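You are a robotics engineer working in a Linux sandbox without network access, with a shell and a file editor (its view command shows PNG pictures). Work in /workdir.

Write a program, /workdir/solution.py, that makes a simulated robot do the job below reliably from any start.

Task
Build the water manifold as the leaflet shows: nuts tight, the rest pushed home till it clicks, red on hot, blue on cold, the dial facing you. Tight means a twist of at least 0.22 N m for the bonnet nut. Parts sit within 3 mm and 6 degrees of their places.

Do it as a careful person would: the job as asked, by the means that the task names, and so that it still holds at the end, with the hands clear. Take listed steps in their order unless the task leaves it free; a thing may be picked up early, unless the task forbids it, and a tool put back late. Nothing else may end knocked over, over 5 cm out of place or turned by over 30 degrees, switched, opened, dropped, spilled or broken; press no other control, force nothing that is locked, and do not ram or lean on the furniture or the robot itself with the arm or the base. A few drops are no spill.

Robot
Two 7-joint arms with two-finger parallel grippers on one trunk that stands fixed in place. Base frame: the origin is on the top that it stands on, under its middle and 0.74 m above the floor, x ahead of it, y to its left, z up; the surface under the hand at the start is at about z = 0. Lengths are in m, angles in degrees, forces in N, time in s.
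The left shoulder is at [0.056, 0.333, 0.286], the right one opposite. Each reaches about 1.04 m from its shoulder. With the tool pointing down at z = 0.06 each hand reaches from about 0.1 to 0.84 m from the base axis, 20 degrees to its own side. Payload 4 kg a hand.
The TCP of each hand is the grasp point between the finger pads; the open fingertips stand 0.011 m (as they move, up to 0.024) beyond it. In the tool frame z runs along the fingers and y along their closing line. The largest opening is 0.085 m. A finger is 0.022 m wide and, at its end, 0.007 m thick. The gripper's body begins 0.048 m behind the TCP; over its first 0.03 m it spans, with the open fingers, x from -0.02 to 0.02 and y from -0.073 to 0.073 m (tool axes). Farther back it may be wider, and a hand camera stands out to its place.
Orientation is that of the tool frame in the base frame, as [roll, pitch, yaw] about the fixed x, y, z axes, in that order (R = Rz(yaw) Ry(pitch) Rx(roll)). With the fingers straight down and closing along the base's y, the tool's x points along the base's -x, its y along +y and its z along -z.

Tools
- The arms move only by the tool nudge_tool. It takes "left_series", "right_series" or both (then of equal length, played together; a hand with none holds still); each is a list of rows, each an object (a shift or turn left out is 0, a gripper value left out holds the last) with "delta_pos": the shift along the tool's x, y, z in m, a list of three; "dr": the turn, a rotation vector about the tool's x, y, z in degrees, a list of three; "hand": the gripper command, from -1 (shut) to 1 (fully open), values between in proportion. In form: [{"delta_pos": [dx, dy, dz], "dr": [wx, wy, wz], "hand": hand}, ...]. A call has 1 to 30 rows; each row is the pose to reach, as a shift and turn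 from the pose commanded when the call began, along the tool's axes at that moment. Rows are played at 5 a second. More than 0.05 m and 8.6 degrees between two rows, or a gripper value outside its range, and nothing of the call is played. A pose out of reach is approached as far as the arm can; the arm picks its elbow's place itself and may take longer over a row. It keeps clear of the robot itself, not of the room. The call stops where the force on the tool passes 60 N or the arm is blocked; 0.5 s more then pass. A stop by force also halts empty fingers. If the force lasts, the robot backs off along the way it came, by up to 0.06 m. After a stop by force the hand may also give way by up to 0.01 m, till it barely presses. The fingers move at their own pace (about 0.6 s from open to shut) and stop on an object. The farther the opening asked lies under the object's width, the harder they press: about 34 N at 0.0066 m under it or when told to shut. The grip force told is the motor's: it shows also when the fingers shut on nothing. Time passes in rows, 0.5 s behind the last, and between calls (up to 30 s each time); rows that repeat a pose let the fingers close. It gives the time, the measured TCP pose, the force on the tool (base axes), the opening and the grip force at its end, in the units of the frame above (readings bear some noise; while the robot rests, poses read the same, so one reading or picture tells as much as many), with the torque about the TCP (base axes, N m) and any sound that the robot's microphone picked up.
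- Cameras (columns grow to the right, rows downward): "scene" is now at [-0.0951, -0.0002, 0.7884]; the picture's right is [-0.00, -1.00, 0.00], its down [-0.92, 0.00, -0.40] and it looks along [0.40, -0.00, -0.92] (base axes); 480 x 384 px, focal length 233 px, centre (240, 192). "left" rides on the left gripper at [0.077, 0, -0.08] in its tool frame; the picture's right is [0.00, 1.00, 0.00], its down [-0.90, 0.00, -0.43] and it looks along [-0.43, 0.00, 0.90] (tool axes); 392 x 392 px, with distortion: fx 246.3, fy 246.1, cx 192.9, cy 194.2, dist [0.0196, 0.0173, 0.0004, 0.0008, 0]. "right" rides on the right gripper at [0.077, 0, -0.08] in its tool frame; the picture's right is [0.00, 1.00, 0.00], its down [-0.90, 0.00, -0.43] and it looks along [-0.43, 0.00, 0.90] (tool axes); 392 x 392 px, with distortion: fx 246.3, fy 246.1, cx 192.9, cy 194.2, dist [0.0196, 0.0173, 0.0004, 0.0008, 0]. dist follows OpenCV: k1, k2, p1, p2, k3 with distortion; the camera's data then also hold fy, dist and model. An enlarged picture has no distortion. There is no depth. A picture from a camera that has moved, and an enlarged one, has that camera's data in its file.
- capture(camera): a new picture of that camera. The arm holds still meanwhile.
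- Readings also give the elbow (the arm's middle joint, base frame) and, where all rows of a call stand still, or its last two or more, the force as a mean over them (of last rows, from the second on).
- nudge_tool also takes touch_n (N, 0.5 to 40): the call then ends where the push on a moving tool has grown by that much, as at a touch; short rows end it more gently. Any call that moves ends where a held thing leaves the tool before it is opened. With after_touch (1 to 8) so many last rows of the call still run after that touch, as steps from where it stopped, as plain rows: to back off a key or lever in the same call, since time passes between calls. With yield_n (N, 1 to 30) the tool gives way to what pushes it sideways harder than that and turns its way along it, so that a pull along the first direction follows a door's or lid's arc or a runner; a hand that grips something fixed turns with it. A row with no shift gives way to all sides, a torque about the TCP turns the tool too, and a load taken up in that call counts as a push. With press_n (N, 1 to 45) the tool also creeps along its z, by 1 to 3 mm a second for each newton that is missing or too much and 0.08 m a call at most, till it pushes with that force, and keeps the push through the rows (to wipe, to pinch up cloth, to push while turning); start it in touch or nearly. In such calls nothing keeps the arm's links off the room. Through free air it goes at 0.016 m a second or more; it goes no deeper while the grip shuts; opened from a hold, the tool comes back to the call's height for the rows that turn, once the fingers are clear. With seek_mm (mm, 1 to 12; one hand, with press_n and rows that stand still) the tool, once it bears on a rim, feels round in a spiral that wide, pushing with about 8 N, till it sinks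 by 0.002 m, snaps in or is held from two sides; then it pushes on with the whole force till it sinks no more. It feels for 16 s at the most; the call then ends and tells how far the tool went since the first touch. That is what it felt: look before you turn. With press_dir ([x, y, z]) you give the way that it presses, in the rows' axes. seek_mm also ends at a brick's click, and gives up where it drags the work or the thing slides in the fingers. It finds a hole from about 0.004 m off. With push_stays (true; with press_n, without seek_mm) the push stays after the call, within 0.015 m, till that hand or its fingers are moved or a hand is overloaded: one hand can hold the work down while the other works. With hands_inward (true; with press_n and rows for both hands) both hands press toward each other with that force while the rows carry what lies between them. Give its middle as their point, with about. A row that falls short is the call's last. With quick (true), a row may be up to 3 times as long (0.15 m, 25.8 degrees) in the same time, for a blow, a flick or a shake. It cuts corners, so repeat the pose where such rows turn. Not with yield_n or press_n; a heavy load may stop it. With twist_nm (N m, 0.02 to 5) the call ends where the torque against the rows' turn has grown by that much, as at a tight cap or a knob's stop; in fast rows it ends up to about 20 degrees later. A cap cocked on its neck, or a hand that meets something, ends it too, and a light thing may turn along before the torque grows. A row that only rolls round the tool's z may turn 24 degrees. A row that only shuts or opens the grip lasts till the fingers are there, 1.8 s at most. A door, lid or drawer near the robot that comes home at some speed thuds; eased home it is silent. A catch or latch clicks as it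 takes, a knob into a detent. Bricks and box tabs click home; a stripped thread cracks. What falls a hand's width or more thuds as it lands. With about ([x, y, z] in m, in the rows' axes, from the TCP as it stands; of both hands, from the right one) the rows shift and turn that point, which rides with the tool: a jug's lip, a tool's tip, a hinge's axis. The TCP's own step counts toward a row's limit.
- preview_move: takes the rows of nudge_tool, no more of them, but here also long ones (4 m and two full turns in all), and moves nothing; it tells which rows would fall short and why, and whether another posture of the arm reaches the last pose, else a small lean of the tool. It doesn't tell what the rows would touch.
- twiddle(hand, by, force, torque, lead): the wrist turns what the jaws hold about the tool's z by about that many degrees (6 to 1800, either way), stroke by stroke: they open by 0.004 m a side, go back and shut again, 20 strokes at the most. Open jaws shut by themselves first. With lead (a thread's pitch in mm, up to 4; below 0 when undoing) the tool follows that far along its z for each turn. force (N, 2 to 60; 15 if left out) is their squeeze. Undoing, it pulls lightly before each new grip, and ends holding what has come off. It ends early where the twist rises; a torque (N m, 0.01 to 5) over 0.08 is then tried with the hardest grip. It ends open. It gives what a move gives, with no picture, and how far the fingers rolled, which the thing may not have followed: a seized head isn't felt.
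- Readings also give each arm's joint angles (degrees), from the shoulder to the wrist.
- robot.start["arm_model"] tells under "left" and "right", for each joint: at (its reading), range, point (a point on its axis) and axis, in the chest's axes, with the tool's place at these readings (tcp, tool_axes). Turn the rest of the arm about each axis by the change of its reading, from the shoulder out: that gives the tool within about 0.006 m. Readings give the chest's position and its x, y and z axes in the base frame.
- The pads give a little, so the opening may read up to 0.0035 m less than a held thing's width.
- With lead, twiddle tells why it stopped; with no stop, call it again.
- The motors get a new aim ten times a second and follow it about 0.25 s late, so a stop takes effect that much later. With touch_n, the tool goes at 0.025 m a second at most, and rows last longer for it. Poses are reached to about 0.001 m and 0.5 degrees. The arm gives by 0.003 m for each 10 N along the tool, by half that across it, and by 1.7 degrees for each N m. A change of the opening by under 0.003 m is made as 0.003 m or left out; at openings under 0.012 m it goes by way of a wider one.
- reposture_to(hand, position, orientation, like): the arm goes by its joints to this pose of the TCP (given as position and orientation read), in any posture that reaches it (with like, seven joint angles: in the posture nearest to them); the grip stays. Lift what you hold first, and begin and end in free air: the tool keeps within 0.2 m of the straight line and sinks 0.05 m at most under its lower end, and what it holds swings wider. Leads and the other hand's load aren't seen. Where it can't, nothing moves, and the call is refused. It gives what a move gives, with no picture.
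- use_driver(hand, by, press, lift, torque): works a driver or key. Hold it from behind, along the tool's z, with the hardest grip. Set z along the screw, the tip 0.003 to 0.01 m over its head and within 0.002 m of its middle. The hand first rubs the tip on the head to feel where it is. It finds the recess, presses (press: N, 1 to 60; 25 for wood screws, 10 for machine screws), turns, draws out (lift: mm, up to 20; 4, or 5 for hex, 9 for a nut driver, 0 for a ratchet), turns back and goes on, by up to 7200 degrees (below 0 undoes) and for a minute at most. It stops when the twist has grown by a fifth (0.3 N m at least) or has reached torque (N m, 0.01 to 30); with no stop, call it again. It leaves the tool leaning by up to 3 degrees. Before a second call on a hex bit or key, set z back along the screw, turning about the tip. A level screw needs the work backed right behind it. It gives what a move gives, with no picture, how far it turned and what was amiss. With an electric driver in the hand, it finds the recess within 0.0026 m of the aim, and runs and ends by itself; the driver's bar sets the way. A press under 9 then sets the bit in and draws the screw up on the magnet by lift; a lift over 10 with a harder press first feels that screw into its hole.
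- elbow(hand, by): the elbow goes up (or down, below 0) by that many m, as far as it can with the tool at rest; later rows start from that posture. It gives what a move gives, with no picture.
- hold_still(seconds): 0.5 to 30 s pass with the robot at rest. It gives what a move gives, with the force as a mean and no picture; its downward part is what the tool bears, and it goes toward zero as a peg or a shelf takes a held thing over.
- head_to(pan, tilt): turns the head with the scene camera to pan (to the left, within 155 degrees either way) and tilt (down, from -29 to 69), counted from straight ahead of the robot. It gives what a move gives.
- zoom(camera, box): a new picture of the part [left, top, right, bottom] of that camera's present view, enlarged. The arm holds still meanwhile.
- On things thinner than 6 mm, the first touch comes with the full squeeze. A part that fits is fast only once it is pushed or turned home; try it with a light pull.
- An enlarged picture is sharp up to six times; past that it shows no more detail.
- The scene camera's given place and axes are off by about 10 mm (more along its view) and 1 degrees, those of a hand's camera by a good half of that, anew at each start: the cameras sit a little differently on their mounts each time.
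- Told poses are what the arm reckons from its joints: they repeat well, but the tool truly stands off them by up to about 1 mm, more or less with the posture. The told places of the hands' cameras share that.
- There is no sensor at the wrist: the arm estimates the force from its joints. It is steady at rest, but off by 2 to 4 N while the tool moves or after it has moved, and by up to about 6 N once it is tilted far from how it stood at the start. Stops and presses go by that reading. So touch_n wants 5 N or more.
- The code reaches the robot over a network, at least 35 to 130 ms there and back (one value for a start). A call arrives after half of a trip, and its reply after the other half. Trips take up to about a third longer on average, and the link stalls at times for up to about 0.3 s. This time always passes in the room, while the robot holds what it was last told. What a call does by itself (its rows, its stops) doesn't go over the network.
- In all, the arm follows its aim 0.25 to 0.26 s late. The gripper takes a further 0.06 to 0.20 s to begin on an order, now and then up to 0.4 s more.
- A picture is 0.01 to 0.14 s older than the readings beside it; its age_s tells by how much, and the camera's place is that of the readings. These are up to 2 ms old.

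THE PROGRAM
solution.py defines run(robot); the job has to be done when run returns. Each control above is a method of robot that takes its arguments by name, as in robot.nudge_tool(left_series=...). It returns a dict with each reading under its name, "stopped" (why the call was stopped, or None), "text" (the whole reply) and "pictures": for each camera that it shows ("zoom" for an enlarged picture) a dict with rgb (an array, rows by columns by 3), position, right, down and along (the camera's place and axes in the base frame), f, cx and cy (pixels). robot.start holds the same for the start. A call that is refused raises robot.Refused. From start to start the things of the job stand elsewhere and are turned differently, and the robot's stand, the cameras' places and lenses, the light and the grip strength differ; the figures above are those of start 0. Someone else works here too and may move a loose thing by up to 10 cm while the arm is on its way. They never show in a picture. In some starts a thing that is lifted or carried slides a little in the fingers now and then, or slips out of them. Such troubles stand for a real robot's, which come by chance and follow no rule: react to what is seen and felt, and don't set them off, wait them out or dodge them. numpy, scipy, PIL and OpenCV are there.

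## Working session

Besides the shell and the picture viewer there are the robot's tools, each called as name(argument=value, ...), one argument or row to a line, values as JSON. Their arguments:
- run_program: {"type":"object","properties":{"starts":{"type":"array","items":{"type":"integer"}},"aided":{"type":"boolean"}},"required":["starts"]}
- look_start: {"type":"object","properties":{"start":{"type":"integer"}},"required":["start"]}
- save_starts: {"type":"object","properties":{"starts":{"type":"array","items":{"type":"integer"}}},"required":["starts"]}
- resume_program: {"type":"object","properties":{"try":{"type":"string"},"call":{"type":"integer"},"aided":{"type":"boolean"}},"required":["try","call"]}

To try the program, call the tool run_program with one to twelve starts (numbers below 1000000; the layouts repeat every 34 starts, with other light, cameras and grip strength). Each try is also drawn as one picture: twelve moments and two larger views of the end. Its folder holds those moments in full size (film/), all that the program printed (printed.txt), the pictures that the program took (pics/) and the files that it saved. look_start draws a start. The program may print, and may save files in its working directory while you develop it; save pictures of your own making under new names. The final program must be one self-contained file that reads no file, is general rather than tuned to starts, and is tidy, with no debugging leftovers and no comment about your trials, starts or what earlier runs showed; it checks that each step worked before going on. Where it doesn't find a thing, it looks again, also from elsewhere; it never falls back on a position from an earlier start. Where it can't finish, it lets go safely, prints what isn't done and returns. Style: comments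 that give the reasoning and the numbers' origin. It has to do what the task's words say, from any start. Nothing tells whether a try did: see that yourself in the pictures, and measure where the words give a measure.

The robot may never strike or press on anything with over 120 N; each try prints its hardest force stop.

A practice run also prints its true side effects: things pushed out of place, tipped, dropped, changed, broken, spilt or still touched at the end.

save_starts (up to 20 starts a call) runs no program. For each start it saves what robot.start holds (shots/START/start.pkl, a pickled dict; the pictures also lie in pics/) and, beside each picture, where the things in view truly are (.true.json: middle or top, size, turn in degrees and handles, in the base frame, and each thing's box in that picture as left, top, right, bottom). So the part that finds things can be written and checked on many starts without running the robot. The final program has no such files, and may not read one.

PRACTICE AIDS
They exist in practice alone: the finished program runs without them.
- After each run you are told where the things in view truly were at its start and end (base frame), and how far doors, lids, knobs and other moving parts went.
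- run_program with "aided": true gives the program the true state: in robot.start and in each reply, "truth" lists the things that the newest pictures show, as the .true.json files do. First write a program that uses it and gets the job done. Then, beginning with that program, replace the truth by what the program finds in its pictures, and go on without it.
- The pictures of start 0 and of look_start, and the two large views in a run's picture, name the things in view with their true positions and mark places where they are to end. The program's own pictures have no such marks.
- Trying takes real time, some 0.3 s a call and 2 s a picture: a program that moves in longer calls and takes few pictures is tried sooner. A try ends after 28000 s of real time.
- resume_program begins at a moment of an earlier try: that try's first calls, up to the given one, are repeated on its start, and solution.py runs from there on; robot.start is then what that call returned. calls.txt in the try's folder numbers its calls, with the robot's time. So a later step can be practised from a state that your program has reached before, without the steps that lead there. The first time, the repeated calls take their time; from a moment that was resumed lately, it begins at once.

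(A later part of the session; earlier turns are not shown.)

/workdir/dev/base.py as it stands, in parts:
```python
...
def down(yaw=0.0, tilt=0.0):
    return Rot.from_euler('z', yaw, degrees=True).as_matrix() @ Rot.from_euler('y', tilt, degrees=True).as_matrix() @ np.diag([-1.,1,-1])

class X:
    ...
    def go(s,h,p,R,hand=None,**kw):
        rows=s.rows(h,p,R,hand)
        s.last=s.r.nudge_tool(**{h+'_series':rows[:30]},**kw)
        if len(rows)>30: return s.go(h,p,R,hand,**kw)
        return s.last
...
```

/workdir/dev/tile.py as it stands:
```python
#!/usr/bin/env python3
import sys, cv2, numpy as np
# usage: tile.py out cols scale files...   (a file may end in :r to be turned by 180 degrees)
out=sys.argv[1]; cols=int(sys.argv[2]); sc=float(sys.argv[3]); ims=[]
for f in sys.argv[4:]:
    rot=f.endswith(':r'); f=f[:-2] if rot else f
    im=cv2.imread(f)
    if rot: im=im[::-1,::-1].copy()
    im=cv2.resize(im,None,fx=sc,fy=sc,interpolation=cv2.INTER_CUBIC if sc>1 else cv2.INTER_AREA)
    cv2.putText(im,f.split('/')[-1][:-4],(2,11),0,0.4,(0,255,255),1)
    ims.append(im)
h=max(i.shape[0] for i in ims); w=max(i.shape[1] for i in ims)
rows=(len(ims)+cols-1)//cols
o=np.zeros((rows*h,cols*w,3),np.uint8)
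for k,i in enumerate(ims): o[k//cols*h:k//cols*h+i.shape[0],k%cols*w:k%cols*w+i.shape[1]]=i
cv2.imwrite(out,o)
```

View /tmp/a.png

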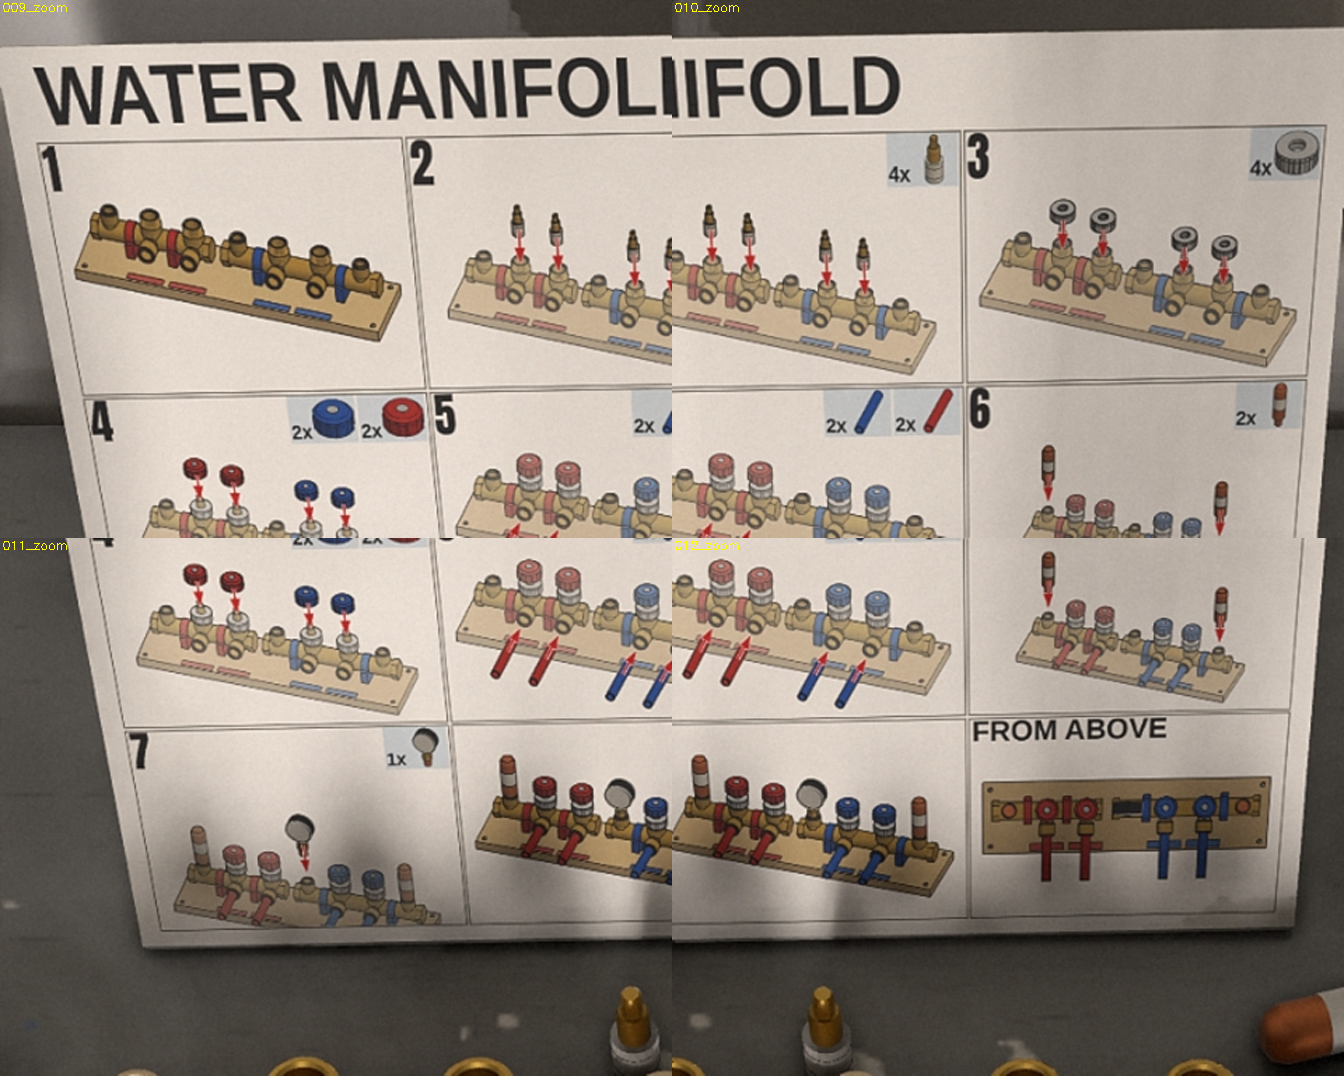

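View /tmp/b.png

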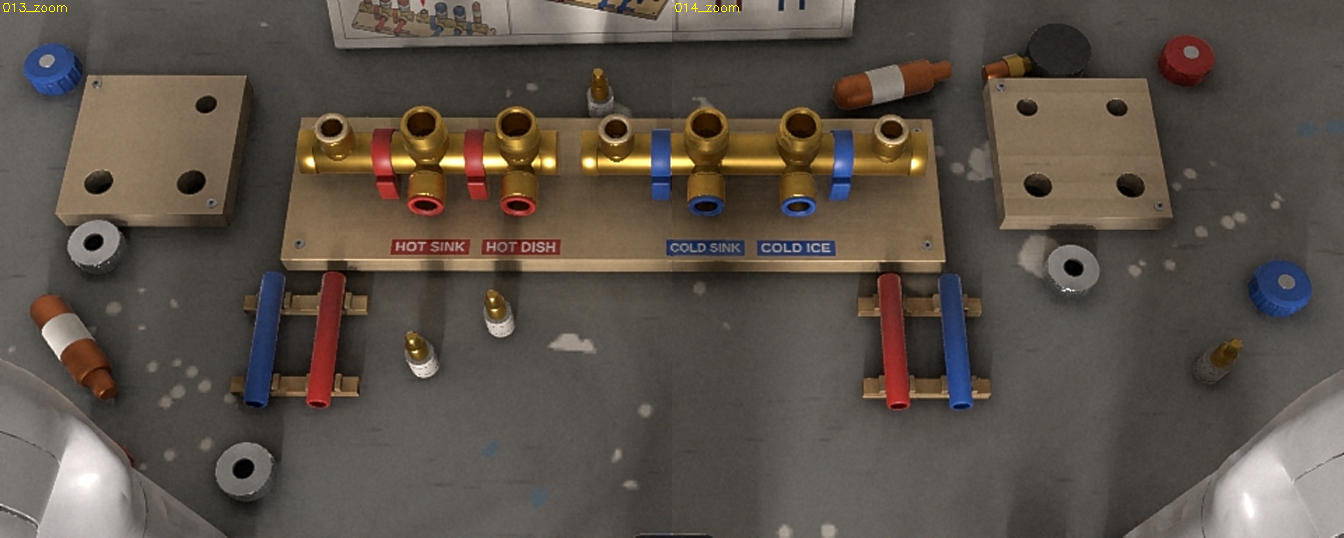

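```bash
cd /workdir; python3 - <<'EOF'
import json,glob,pickle
for s in range(17):
    th={}
    for c in ('scene','left','right'):
        for t in json.load(open(f'shots/{s}/pics/000_{c}.true.json'))['things']:
            th[(t['name'],tuple(t['centre']))]=t
    d=pickle.load(open(f'shots/{s}/start.pkl','rb'))
    print('==',s,len(th),d['head pan, tilt'])
    by={}
    for (n,c),t in th.items(): by.setdefault(n,[]).append(t)
    for n in sorted(by):
        if s<4 or n in('pressure gauge','hammer arrester'): print('  ',n,' '.join(f"({t['centre'][0]:.2f},{t['centre'][1]:.2f},{t['centre'][2]:.3f} y{t['yaw']:.0f} t{t['tilt']})" for t in by[n]), by[n][0]['size'], by[n][0]['foot_top_z'], [k for k in by[n][0] if k not in ('name','centre','size','yaw','tilt','foot_top_z','box')])
        else:
            odd=[t for t in by[n] if t['tilt']!=(90 if 'stub' in n else 0)]
            if odd: print('  ODD',odd)
EOF
dev/tile.py /tmp/a.png 3 1 $(for s in 2 3 4 5 6 7 8 9 10; do echo shots/$s/pics/000_scene.png; done)
```

```text
== 0 16 [-0.2, 66.5]
   blue pipe stub (0.24,-0.20,0.016 y-90 t90) (0.24,0.29,0.016 y-90 t90) [0.016, 0.016, 0.1] [0.007, 0.025] []
   blue valve wheel (0.48,0.50,0.010 y-123 t0) (0.28,-0.45,0.010 y-48 t0) [0.039, 0.039, 0.019] [0.0, 0.019] []
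   bonnet nut (0.14,0.29,0.008 y175 t0) (0.32,0.43,0.008 y-137 t0) (0.30,-0.29,0.008 y116 t0) (0.07,-0.24,0.008 y-100 t0) [0.038, 0.038, 0.015] [0.0, 0.015] []
   hammer arrester (0.23,0.43,0.013 y-47 t91) [0.026, 0.026, 0.096] [-0.005, 0.03] []
   red pipe stub (0.24,-0.16,0.016 y-90 t90) (0.24,0.25,0.016 y-90 t90) [0.016, 0.016, 0.1] [0.007, 0.025] []
   red valve wheel (0.49,-0.41,0.010 y21 t0) [0.039, 0.039, 0.019] [0.0, 0.019] []
   valve cartridge (0.26,0.13,0.026 y-137 t0) (0.22,0.18,0.026 y-85 t0) (0.22,-0.38,0.026 y-142 t0) (0.44,0.06,0.026 y-55 t0) [0.02, 0.02, 0.052] [0.0, 0.052] []
== 1 16 [-7.2, 68.8]
   blue pipe stub (0.19,-0.35,0.016 y-90 t90) (0.19,0.14,0.016 y-90 t90) [0.016, 0.016, 0.1] [0.007, 0.025] []
   blue valve wheel (0.25,0.25,0.010 y-180 t0) [0.039, 0.039, 0.019] [0.0, 0.019] []
   bonnet nut (0.33,0.17,0.008 y168 t0) (0.40,0.09,0.008 y-135 t0) (0.21,-0.22,0.008 y-75 t0) [0.038, 0.038, 0.015] [0.0, 0.015] []
   hammer arrester (0.35,0.36,0.013 y64 t91) (0.05,-0.47,0.013 y127 t90) [0.026, 0.026, 0.096] [-0.005, 0.03] []
   pressure gauge (0.28,-0.57,0.011 y-134 t90) [0.05, 0.022, 0.087] [0.0, 0.022] []
   red pipe stub (0.19,-0.31,0.016 y-90 t90) (0.19,0.10,0.016 y-90 t90) [0.016, 0.016, 0.1] [0.007, 0.025] []
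   red valve wheel (0.18,-0.03,0.010 y-81 t0) (0.04,-0.17,0.010 y-3 t0) [0.039, 0.039, 0.019] [0.0, 0.019] []
   valve cartridge (0.23,-0.07,0.026 y88 t0) (0.46,0.17,0.026 y-40 t0) (0.39,-0.29,0.026 y140 t0) [0.02, 0.02, 0.052] [0.0, 0.052] []
== 2 16 [-16.7, 61.9]
   blue pipe stub (0.24,-0.40,0.016 y-90 t90) (0.24,0.09,0.016 y-90 t90) [0.016, 0.016, 0.1] [0.007, 0.025] []
   blue valve wheel (0.17,0.24,0.010 y-111 t0) (0.38,-0.60,0.010 y-77 t0) [0.039, 0.039, 0.019] [0.0, 0.019] []
   bonnet nut (0.23,0.28,0.008 y177 t0) (0.42,0.34,0.008 y-40 t0) (0.49,-0.40,0.008 y173 t0) [0.038, 0.038, 0.015] [0.0, 0.015] []
   hammer arrester (0.24,0.15,0.013 y-90 t91) (0.03,-0.43,0.013 y-107 t90) [0.026, 0.026, 0.096] [-0.005, 0.03] []
   red pipe stub (0.24,-0.36,0.016 y-90 t90) (0.24,0.05,0.016 y-90 t90) [0.016, 0.016, 0.1] [0.007, 0.025] []
   red valve wheel (0.16,-0.05,0.010 y115 t0) (0.16,-0.20,0.010 y98 t0) [0.039, 0.039, 0.019] [0.0, 0.019] []
   valve cartridge (0.33,0.28,0.026 y-175 t0) (0.10,0.22,0.026 y66 t0) (0.26,-0.31,0.026 y-150 t0) [0.02, 0.02, 0.052] [0.0, 0.052] []
== 3 16 [1.9, 61.8]
   blue pipe stub (0.24,-0.25,0.016 y-90 t90) (0.24,0.24,0.016 y-90 t90) [0.016, 0.016, 0.1] [0.007, 0.025] []
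   blue valve wheel (0.26,0.14,0.010 y-159 t0) (0.41,-0.44,0.010 y19 t0) [0.039, 0.039, 0.019] [0.0, 0.019] []
   bonnet nut (0.28,0.32,0.008 y-163 t0) (0.48,0.09,0.008 y-81 t0) (0.18,-0.41,0.008 y156 t0) (0.10,-0.09,0.008 y43 t0) [0.038, 0.038, 0.015] [0.0, 0.015] []
   red pipe stub (0.24,-0.21,0.016 y-90 t90) (0.24,0.20,0.016 y-90 t90) [0.016, 0.016, 0.1] [0.007, 0.025] []
   red valve wheel (0.33,0.47,0.010 y14 t0) (0.10,-0.22,0.010 y-50 t0) [0.039, 0.039, 0.019] [0.0, 0.019] []
   valve cartridge (0.41,0.48,0.026 y22 t0) (0.22,0.09,0.026 y-164 t0) (0.28,-0.42,0.026 y-84 t0) (0.48,-0.12,0.026 y-113 t0) [0.02, 0.02, 0.052] [0.0, 0.052] []
== 4 16 [-13.2, 64.9]
== 5 16 [6.5, 68.3]
== 6 16 [4.8, 62.9]
   hammer arrester (0.51,0.34,0.013 y45 t91) (0.47,-0.40,0.013 y114 t91) [0.026, 0.026, 0.096] [-0.005, 0.03] []
== 7 16 [-11.4, 62.5]
   hammer arrester (0.61,0.26,0.013 y25 t91) [0.026, 0.026, 0.096] [-0.005, 0.03] []
== 8 16 [2.6, 65.1]
   hammer arrester (0.46,0.17,0.013 y-16 t91) [0.026, 0.026, 0.096] [-0.005, 0.03] []
== 9 16 [-2.6, 68.0]
   hammer arrester (0.43,0.20,0.013 y116 t91) [0.026, 0.026, 0.096] [-0.005, 0.03] []
== 10 16 [-3.4, 63.5]
== 11 16 [1.3, 59.5]
   hammer arrester (0.42,0.42,0.013 y-89 t91) (0.48,-0.21,0.013 y75 t91) [0.026, 0.026, 0.096] [-0.005, 0.03] []
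== 12 16 [16.4, 58.8]
   hammer arrester (0.29,0.49,0.013 y142 t91) (0.59,-0.23,0.013 y22 t91) [0.026, 0.026, 0.096] [-0.005, 0.03] []
== 13 16 [5.5, 61.6]
   hammer arrester (0.43,0.05,0.013 y98 t91) [0.026, 0.026, 0.096] [-0.005, 0.03] []
== 14 16 [-13.1, 65.0]
   hammer arrester (0.18,-0.09,0.013 y103 t91) (0.47,-0.26,0.013 y124 t90) [0.026, 0.026, 0.096] [-0.005, 0.03] []
   pressure gauge (0.60,-0.47,0.011 y-40 t90) [0.05, 0.022, 0.087] [0.0, 0.022] []
== 15 16 [-17.4, 60.8]
   hammer arrester (0.39,0.30,0.013 y-118 t91) [0.026, 0.026, 0.096] [-0.005, 0.03] []
== 16 16 [18.8, 68.8]
   hammer arrester (0.36,0.65,0.013 y166 t91) [0.026, 0.026, 0.096] [-0.005, 0.03] []
  ODD [{'name': 'valve cartridge', 'centre': [0.225, -0.334, 0.01], 'size': [0.02, 0.02, 0.052], 'yaw': 156.0, 'tilt': 90, 'foot_top_z': [-0.004, 0.024]}]
```

View /tmp/a.png

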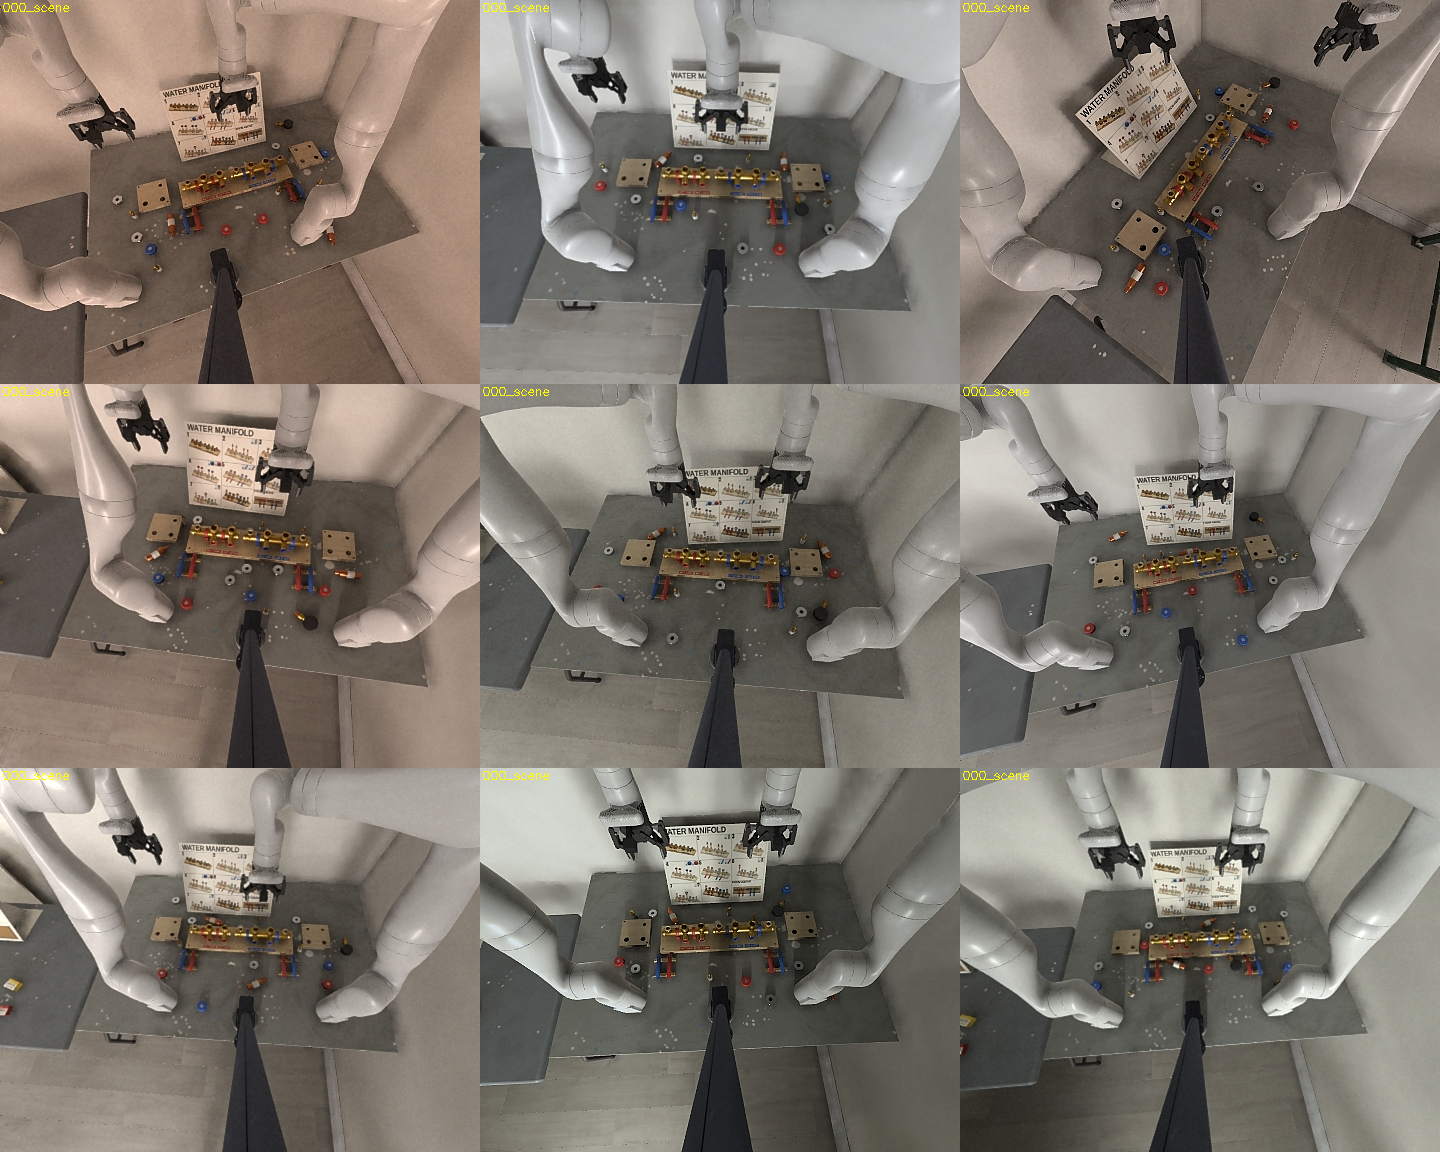

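```bash
cd /workdir; python3 - <<'EOF'
import json,glob,pickle,numpy as np
for s in range(17):
    th={}
    for c in ('scene','left','right'):
        for t in json.load(open(f'shots/{s}/pics/000_{c}.true.json'))['things']:
            th[(t['name'],tuple(t['centre']))]=t
    st=[t for t in th.values() if 'stub' in t['name']]
    C=np.array([t['centre'] for t in th.values()])
    d=pickle.load(open(f'shots/{s}/start.pkl','rb'))
    print(s,[(t['name'][0],t['centre'][0],t['centre'][1],t['yaw']) for t in sorted(st,key=lambda t:t['centre'][1])], C.min(0)[:2],C.max(0)[:2], round(d['pictures']['scene']['f']), round(d['pictures']['left']['f']), d['pictures']['scene']['position'])
EOF
dev/tile.py /tmp/a.png 3 1 $(for s in 11 12 13 14 15 16; do echo shots/$s/pics/000_scene.png; done)
```

```text
0 [('b', 0.238, -0.201, -90.0), ('r', 0.238, -0.157, -90.0), ('r', 0.238, 0.249, -90.0), ('b', 0.238, 0.293, -90.0)] [ 0.072 -0.447] [0.488 0.497] 233 246 [-9.510e-02 -2.000e-04  7.884e-01]
1 [('b', 0.188, -0.351, -90.0), ('r', 0.188, -0.307, -90.0), ('r', 0.188, 0.099, -90.0), ('b', 0.188, 0.143, -90.0)] [ 0.035 -0.572] [0.461 0.362] 193 246 [-0.0991 -0.0078  0.7859]
2 [('b', 0.238, -0.401, -90.0), ('r', 0.238, -0.357, -90.0), ('r', 0.238, 0.049, -90.0), ('b', 0.238, 0.093, -90.0)] [ 0.027 -0.601] [0.49  0.345] 209 246 [-0.0915 -0.0206  0.7938]
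3 [('b', 0.238, -0.251, -90.0), ('r', 0.238, -0.207, -90.0), ('r', 0.238, 0.199, -90.0), ('b', 0.238, 0.243, -90.0)] [ 0.101 -0.442] [0.479 0.476] 220 246 [-0.0884  0.0023  0.794 ]
4 [('b', 0.452, -0.398, -45.0), ('r', 0.421, -0.367, -45.0), ('r', 0.134, -0.08, -45.0), ('b', 0.103, -0.049, -45.0)] [-0.042 -0.542] [0.708 0.231] 230 246 [-0.0946 -0.0153  0.7902]
5 [('b', 0.238, -0.201, -90.0), ('r', 0.238, -0.157, -90.0), ('r', 0.238, 0.249, -90.0), ('b', 0.238, 0.293, -90.0)] [ 0.091 -0.254] [0.453 0.369] 220 246 [-0.0983  0.007   0.7864]
6 [('b', 0.238, -0.201, -90.0), ('r', 0.238, -0.157, -90.0), ('r', 0.238, 0.249, -90.0), ('b', 0.238, 0.293, -90.0)] [ 0.049 -0.423] [0.515 0.535] 214 246 [-0.0901  0.0059  0.7926]
7 [('b', 0.238, -0.301, -90.0), ('r', 0.238, -0.257, -90.0), ('r', 0.238, 0.149, -90.0), ('b', 0.238, 0.193, -90.0)] [ 0.006 -0.546] [0.606 0.374] 195 246 [-0.0908 -0.0141  0.7931]
8 [('b', 0.238, -0.201, -90.0), ('r', 0.238, -0.157, -90.0), ('r', 0.238, 0.249, -90.0), ('b', 0.238, 0.293, -90.0)] [ 0.042 -0.355] [0.576 0.393] 192 246 [-0.0931  0.0031  0.7901]
9 [('b', 0.188, -0.251, -90.0), ('r', 0.188, -0.207, -90.0), ('r', 0.188, 0.199, -90.0), ('b', 0.188, 0.243, -90.0)] [ 0.037 -0.332] [0.545 0.406] 206 246 [-0.0975 -0.0028  0.7868]
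10 [('b', 0.238, -0.301, -90.0), ('r', 0.238, -0.257, -90.0), ('r', 0.238, 0.149, -90.0), ('b', 0.238, 0.193, -90.0)] [ 0.142 -0.494] [0.557 0.413] 190 246 [-0.0908 -0.0041  0.7919]
11 [('b', 0.238, -0.301, -90.0), ('r', 0.238, -0.257, -90.0), ('r', 0.238, 0.149, -90.0), ('b', 0.238, 0.193, -90.0)] [ 0.185 -0.5  ] [0.502 0.423] 199 246 [-0.0851  0.0017  0.7969]
12 [('b', 0.238, -0.101, -90.0), ('r', 0.238, -0.057, -90.0), ('r', 0.238, 0.349, -90.0), ('b', 0.238, 0.393, -90.0)] [ 0.071 -0.263] [0.595 0.617] 226 246 [-0.0872  0.0214  0.7979]
13 [('b', 0.188, -0.251, -90.0), ('r', 0.188, -0.207, -90.0), ('r', 0.188, 0.199, -90.0), ('b', 0.188, 0.243, -90.0)] [ 0.022 -0.456] [0.508 0.438] 236 246 [-0.0884  0.0069  0.7942]
14 [('b', 0.238, -0.351, -90.0), ('r', 0.238, -0.307, -90.0), ('r', 0.238, 0.099, -90.0), ('b', 0.238, 0.143, -90.0)] [ 0.055 -0.611] [0.622 0.223] 186 246 [-0.0946 -0.0152  0.7902]
15 [('b', 0.238, -0.401, -90.0), ('r', 0.238, -0.357, -90.0), ('r', 0.238, 0.049, -90.0), ('b', 0.238, 0.093, -90.0)] [ 0.127 -0.592] [0.634 0.335] 219 246 [-0.0903 -0.0219  0.7953]
16 [('b', 0.238, -0.101, -90.0), ('r', 0.238, -0.057, -90.0), ('r', 0.238, 0.349, -90.0), ('b', 0.238, 0.393, -90.0)] [ 0.095 -0.334] [0.47  0.648] 182 246 [-0.1019  0.0198  0.7859]
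```

View /tmp/a.png

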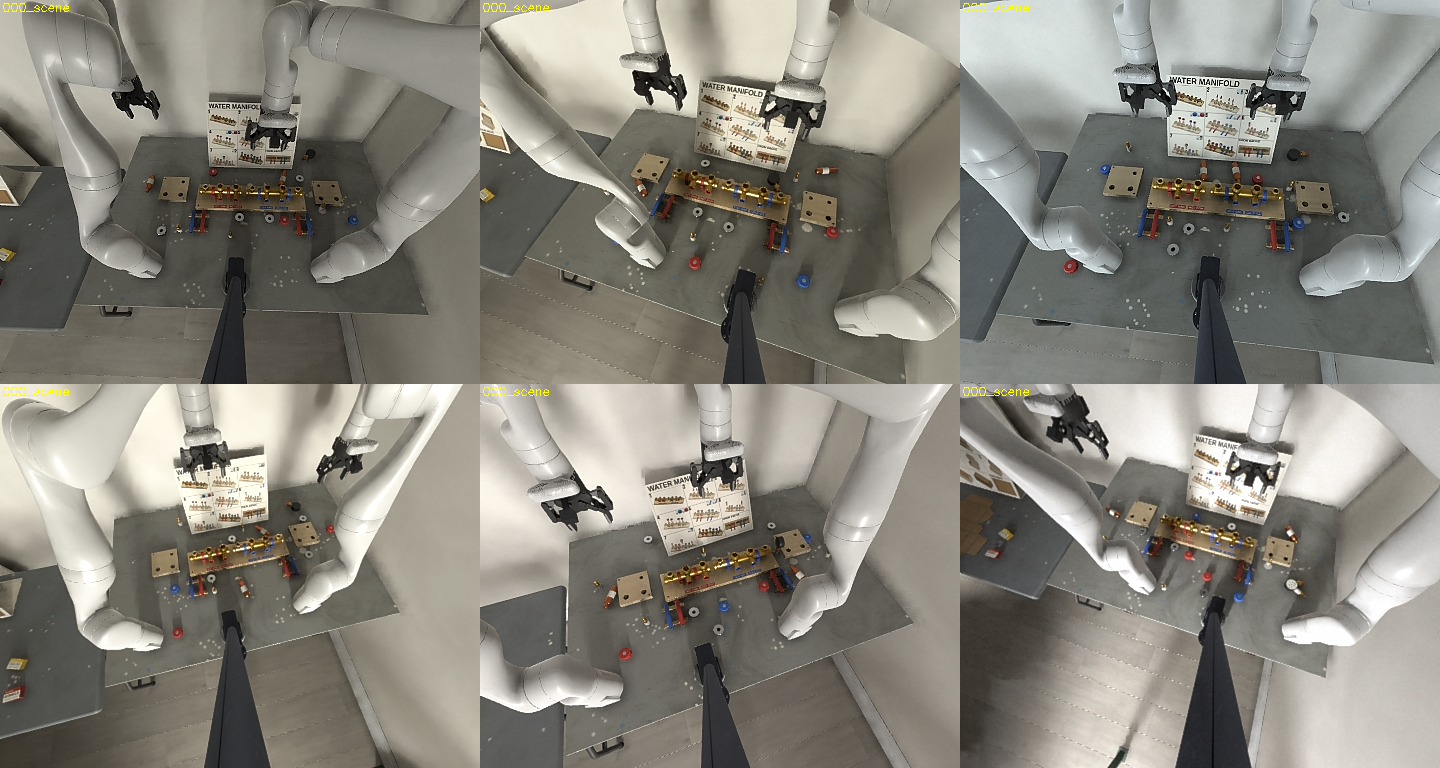

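```bash
cd /workdir; cat >> dev/base.py <<'EOF'
import pickle
CAM=np.array([0.077,0,-0.08])
def proj(pic,P):
    d=np.atleast_2d(P)-pic['position']; z=d@pic['along']
    return np.stack([pic['cx']+pic['f']*(d@pic['right'])/z, pic['cy']+pic.get('fy',pic['f'])*(d@pic['down'])/z],-1)
class X(X):
    shots=[]
    def look(s,h,P,dist,yaw=0,tilt=0,zoom=3,name=''):
        R=down(yaw,tilt); al=R@np.array([-0.4291,0,0.9033])
        p=np.array(P)-al*dist-R@CAM
        s.go(h,p,R); s.last=s.r.hold_still(seconds=0.5)
        return s.zoom(h,[196-196/zoom,196-196/zoom,196+196/zoom,196+196/zoom],name)
    def zoom(s,h,box,name=''):
        r=s.r.zoom(camera=h,box=[float(b) for b in box]); pic=r['pictures']['zoom']
        s.shots.append(dict(name=name,cam=h,pic=pic,read={k:v for k,v in s.last.items() if k not in('pictures','text','arm_model')},truth=r.get('truth')))
        return r
    def dump(s,f='shots.pkl'): pickle.dump(s.shots,open(f,'wb'))
EOF
cat dev/base.py > solution.py; cat >> solution.py <<'EOF'
def run(robot):
    x=X(robot)
    x.go('left',[0.35,0.45,0.35],down())
    r=x.look('right',[0.37,-0.08,0.06],0.25,zoom=1.5); print([t['name'] for t in r['truth']])
    r=x.look('right',[0.37,-0.08,0.06],0.22,tilt=-30,zoom=2)
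    r=x.look('right',[0.37,-0.08,0.06],0.22,tilt=25,zoom=2)
    r=x.look('right',[0.37,-0.02,0.06],0.22,tilt=25,zoom=5)
    r=x.look('right',[0.37,-0.16,0.06],0.22,tilt=0,zoom=5)
    r=x.look('right',[0.221,-0.384,0.026],0.2,tilt=0,zoom=5); print([t['name'] for t in r['truth']])
    r=x.look('right',[0.297,-0.294,0.008],0.2,tilt=0,zoom=5)
    r=x.look('right',[0.284,-0.447,0.008],0.2,tilt=0,zoom=5)
    r=x.look('right',[0.48,-0.28,0.01],0.25,tilt=0,zoom=3); print([t['name'] for t in r['truth']])
    r=x.look('right',[0.47,-0.17,0.01],0.25,tilt=15,zoom=3)
    r=x.look('right',[0.24,-0.18,0.01],0.22,tilt=0,zoom=2)
    r=x.look('right',[0.40,-0.32,0.02],0.25,tilt=0,zoom=2)
    x.zoom('right',[0,0,392,392])
    x.last=robot.nudge_tool(right_series=[{'hand':-1}]); print(x.last['text'])
    x.zoom('right',[0,0,392,392])
    x.dump()
EOF
```

```text
(no output)
```

run_program(
  starts=[0],
  aided=true,
)

```text
start 0: the program ran to its end; ended at 41 s after 40 calls; force stops 0; side effects: none; picture: runs/004_start0/film.png
truly, at the start (base frame, m): valve cartridge middle [0.256, 0.127, 0.026], turned -137.0 degrees; valve cartridge middle [0.224, 0.18, 0.026], turned -85.0 degrees; valve cartridge middle [0.221, -0.384, 0.026], turned -142.0 degrees; valve cartridge middle [0.443, 0.058, 0.026], turned -55.0 degrees; bonnet nut middle [0.141, 0.294, 0.008], turned 175.0 degrees; red pipe stub middle [0.238, -0.157, 0.016], turned -90.0 degrees; bonnet nut middle [0.316, 0.431, 0.008], turned -137.0 degrees; red valve wheel middle [0.488, -0.412, 0.01], turned 21.0 degrees; red pipe stub middle [0.238, 0.249, 0.016], turned -90.0 degrees; bonnet nut middle [0.297, -0.294, 0.008], turned 116.0 degrees; blue valve wheel middle [0.476, 0.497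, 0.01], turned -123.0 degrees; blue pipe stub middle [0.238, -0.201, 0.016], turned -90.0 degrees; bonnet nut middle [0.072, -0.241, 0.008], turned -100.0 degrees; blue valve wheel middle [0.284, -0.447, 0.01], turned -48.0 degrees; blue pipe stub middle [0.238, 0.293, 0.016], turned -90.0 degrees; hammer arrester middle [0.233, 0.429, 0.013], turned -47.0 degrees
truly, at the end (base frame, m): valve cartridge middle [0.256, 0.127, 0.026], turned -137.0 degrees; valve cartridge middle [0.224, 0.18, 0.026], turned -85.0 degrees; valve cartridge middle [0.221, -0.384, 0.026], turned -142.0 degrees; valve cartridge middle [0.443, 0.058, 0.026], turned -55.0 degrees; bonnet nut middle [0.141, 0.294, 0.008], turned 175.0 degrees; red pipe stub middle [0.238, -0.157, 0.016], turned -90.0 degrees; bonnet nut middle [0.316, 0.431, 0.008], turned -137.0 degrees; red valve wheel middle [0.488, -0.412, 0.01], turned 21.0 degrees; red pipe stub middle [0.238, 0.249, 0.016], turned -90.0 degrees; bonnet nut middle [0.297, -0.294, 0.008], turned 116.0 degrees; blue valve wheel middle [0.476, 0.497, 0.01], turned -123.0 degrees; blue pipe stub middle [0.238, -0.201, 0.016], turned -90.0 degrees; bonnet nut middle [0.072, -0.241, 0.008], turned -100.0 degrees; blue valve wheel middle [0.284, -0.447, 0.01], turned -48.0 degrees; blue pipe stub middle [0.238, 0.293, 0.016], turned -90.0 degrees; hammer arrester middle [0.233, 0.429, 0.013], turned -47.0 degrees
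['valve cartridge', 'valve cartridge', 'valve cartridge', 'valve cartridge', 'bonnet nut', 'red pipe stub', 'bonnet nut', 'red valve wheel', 'red pipe stub', 'bonnet nut', 'blue valve wheel', 'blue pipe stub', 'bonnet nut', 'blue valve wheel', 'blue pipe stub', 'hammer arrester']
['valve cartridge', 'valve cartridge', 'valve cartridge', 'valve cartridge', 'bonnet nut', 'red pipe stub', 'bonnet nut', 'red valve wheel', 'red pipe stub', 'bonnet nut', 'blue valve wheel', 'blue pipe stub', 'bonnet nut', 'blue valve wheel', 'blue pipe stub', 'hammer arrester']
['valve cartridge', 'valve cartridge', 'valve cartridge', 'valve cartridge', 'bonnet nut', 'red pipe stub', 'bonnet nut', 'red valve wheel', 'red pipe stub', 'bonnet nut', 'blue valve wheel', 'blue pipe stub', 'bonnet nut', 'blue valve wheel', 'blue pipe stub', 'hammer arrester']
clock: 40.7
left_position: [0.3502, 0.4499, 0.3503]
left_orientation: [180.0, 0.1, -179.9]
left_force: [-1.9, 0.9, 0.0]
left_mean force: [-1.84, 1.06, -0.12]
left_wrist_torque: [-0.19, -0.21, 0.13]
left_finger_gap: 0.0851
left_gripper_force: 0.1
left_joint angles: [-83.7, 40.1, -111.2, 96.8, 37.3, 98.0, 152.9]
left_elbow: [0.0751, 0.5962, 0.6121]
right_position: [0.3705, -0.3194, 0.166]
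right_orientation: [-179.7, -0.1, -179.8]
right_force: [0.3, -0.7, 0.4]
right_mean force: [0.35, -0.37, -0.02]
right_wrist_torque: [0.09, -0.04, 0.0]
right_finger_gap: 0.0
right_gripper_force: 27.2
right_joint angles: [-51.0, 30.1, -73.1, 121.2, 36.1, 55.3, 137.9]
right_elbow: [0.182, -0.4959, 0.653]
right joints allow a turn about the tool's z of: [360.0, -80.0]
chest position: [0.0001, 0.0001, 0.2859]
chest axes: [[1.0, 0.0, 0.0], [0.0, 1.0, 0.0], [0.0, 0.0, 1.0]]
head pan, tilt: [-0.2, 66.5]
stops so far: 1
```

```bash
cd /workdir; R=runs/004_start0; ls $R; python3 - <<'EOF'
import pickle,cv2,numpy as np
S=pickle.load(open('/workdir/runs/004_start0/shots.pkl','rb'))
import os; os.makedirs('/tmp/s',exist_ok=True)
for i,s in enumerate(S):
    cv2.imwrite(f'/tmp/s/{i:02d}.png',s['pic']['rgb'][:,:,::-1]); print(i,s['read']['right_position'],s['read']['right_orientation'],s['read']['stopped'])
EOF
dev/tile.py /tmp/a.png 3 1.25 /tmp/s/0[0-8].png;  dev/tile.py /tmp/b.png 3 1.25 /tmp/s/09.png /tmp/s/1*.png; grep -i stop $R/calls.txt
```

```text
calls.txt
film
film.png
pics
printed.txt
shots.pkl
solution.py
0 [0.3396, -0.0803, 0.2058] [-180.0, 0.0, -180.0] None
1 [0.2955, -0.0798, 0.1542] [-179.8, 29.8, -179.9] None
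2 [0.4042, -0.0799, 0.1757] [179.8, -24.6, 180.0] None
3 [0.4045, -0.0203, 0.1748] [179.9, -25.2, -179.9] None
4 [0.3534, -0.159, 0.1786] [-179.9, -0.1, -179.9] None
5 [0.2313, -0.3549, 0.1347] [179.8, 0.1, 179.7] None
6 [0.2881, -0.2932, 0.1076] [180.0, -0.2, -179.9] None
7 [0.2771, -0.4226, 0.1102] [179.9, -0.1, -179.8] None
8 [0.4497, -0.2781, 0.1553] [179.8, -0.2, -179.7] None
9 [0.4786, -0.1704, 0.1585] [-179.9, -15.0, 179.9] None
10 [0.2229, -0.1791, 0.1286] [179.8, 0.2, 179.7] None
11 [0.3702, -0.3195, 0.1662] [-179.7, -0.1, -179.8] None
12 [0.3702, -0.3195, 0.1662] [-179.7, -0.1, -179.8] None
13 [0.3705, -0.3194, 0.166] [-179.7, -0.1, -179.8] None
```

View /tmp/a.png

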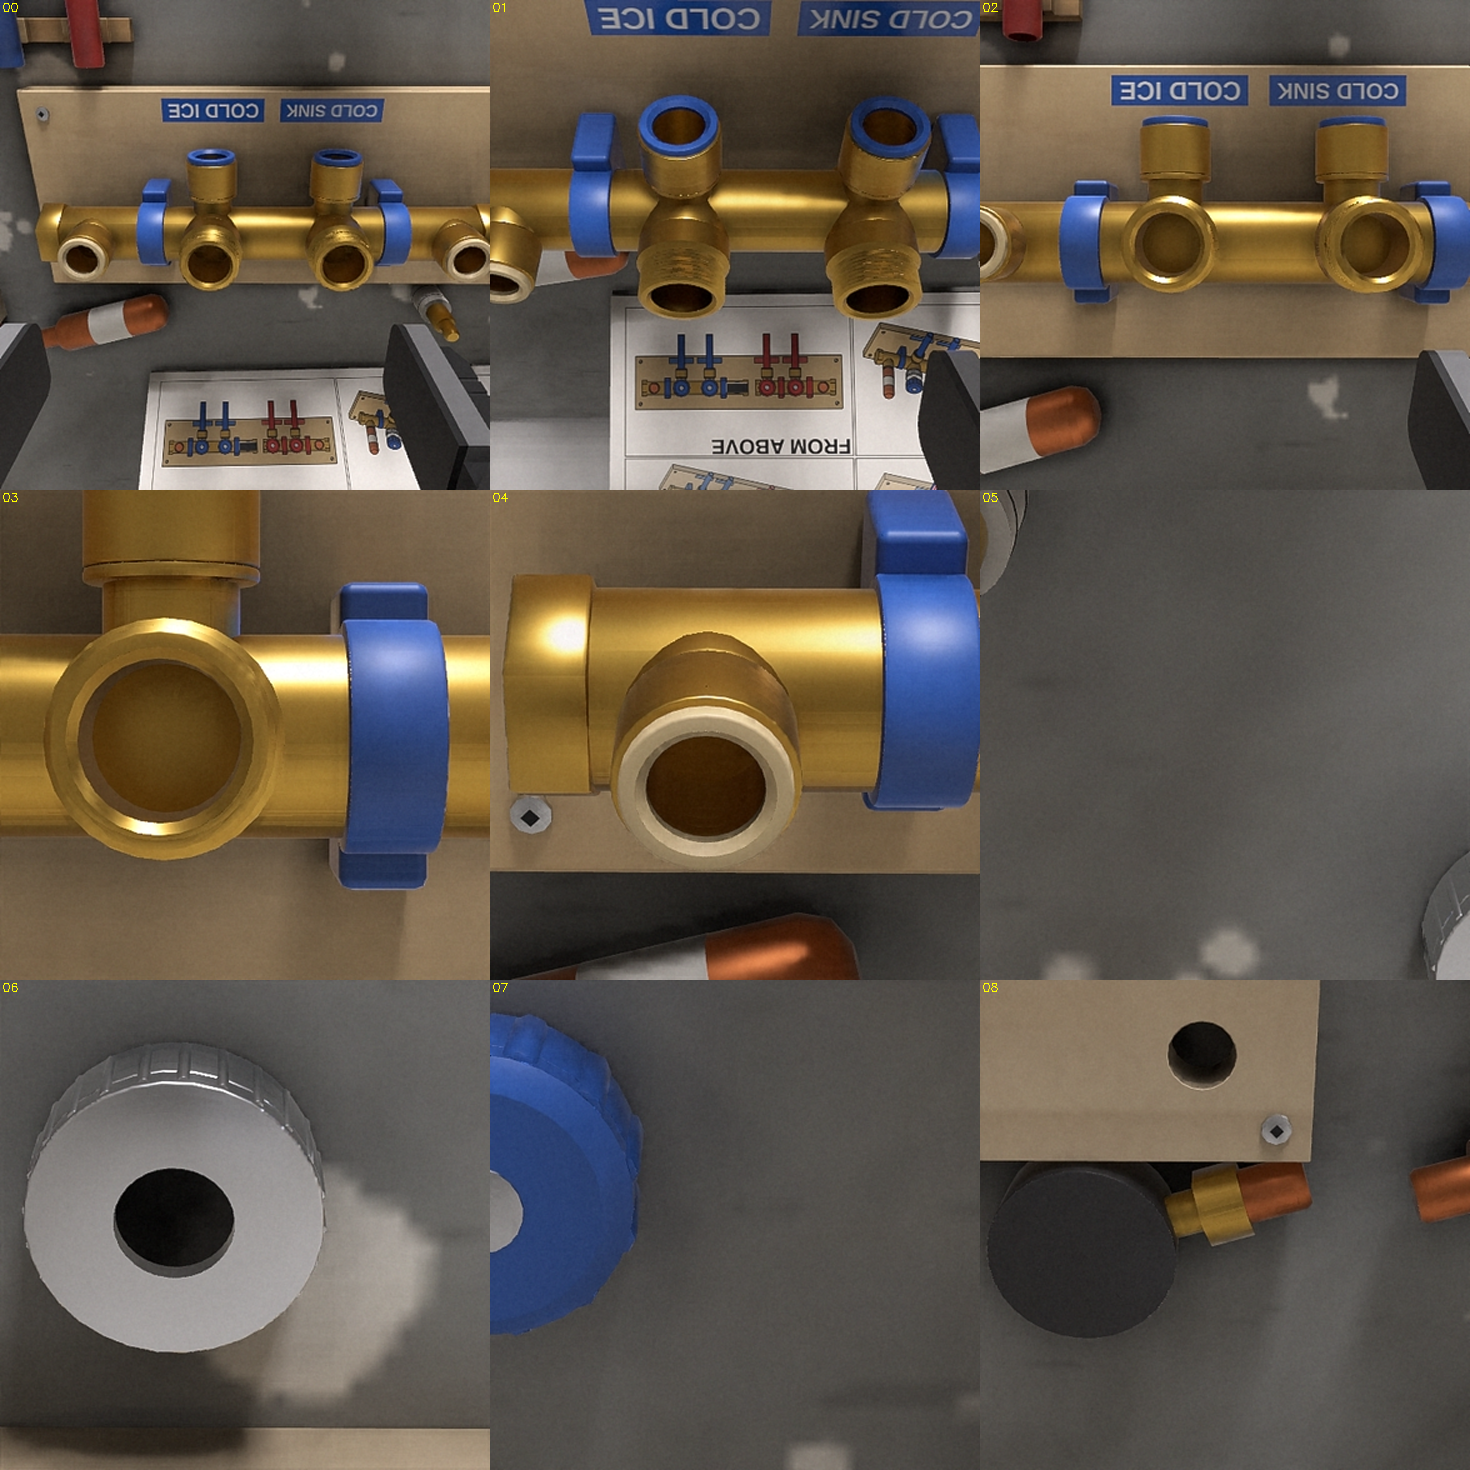

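View /tmp/b.png

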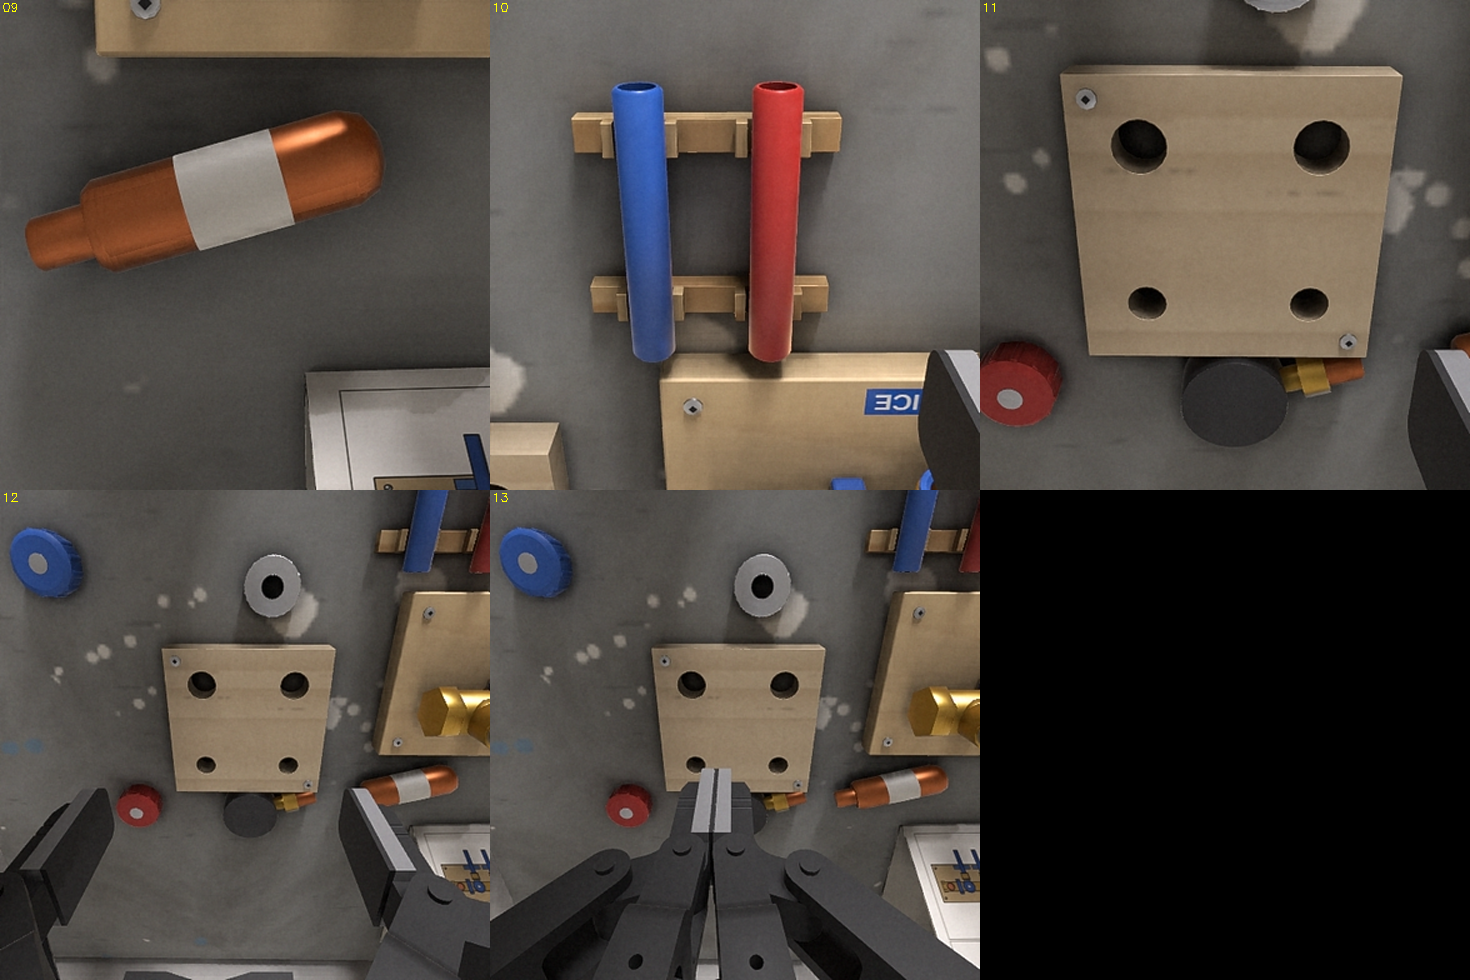

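```bash
cd /workdir; ls runs/004_start0/film; python3 -c "
import cv2; print(cv2.imread('runs/004_start0/film.png').shape, cv2.imread('runs/004_start0/film/'+sorted(__import__('os').listdir('runs/004_start0/film'))[0]).shape)"
```

```text
00_0s.png
01_6s.png
02_6s.png
03_12s.png
04_21s.png
05_21s.png
06_26s.png
07_26s.png
08_32s.png
09_38s.png
10_38s.png
11_41s.png
(1000, 1280, 3) (400, 640, 3)
```

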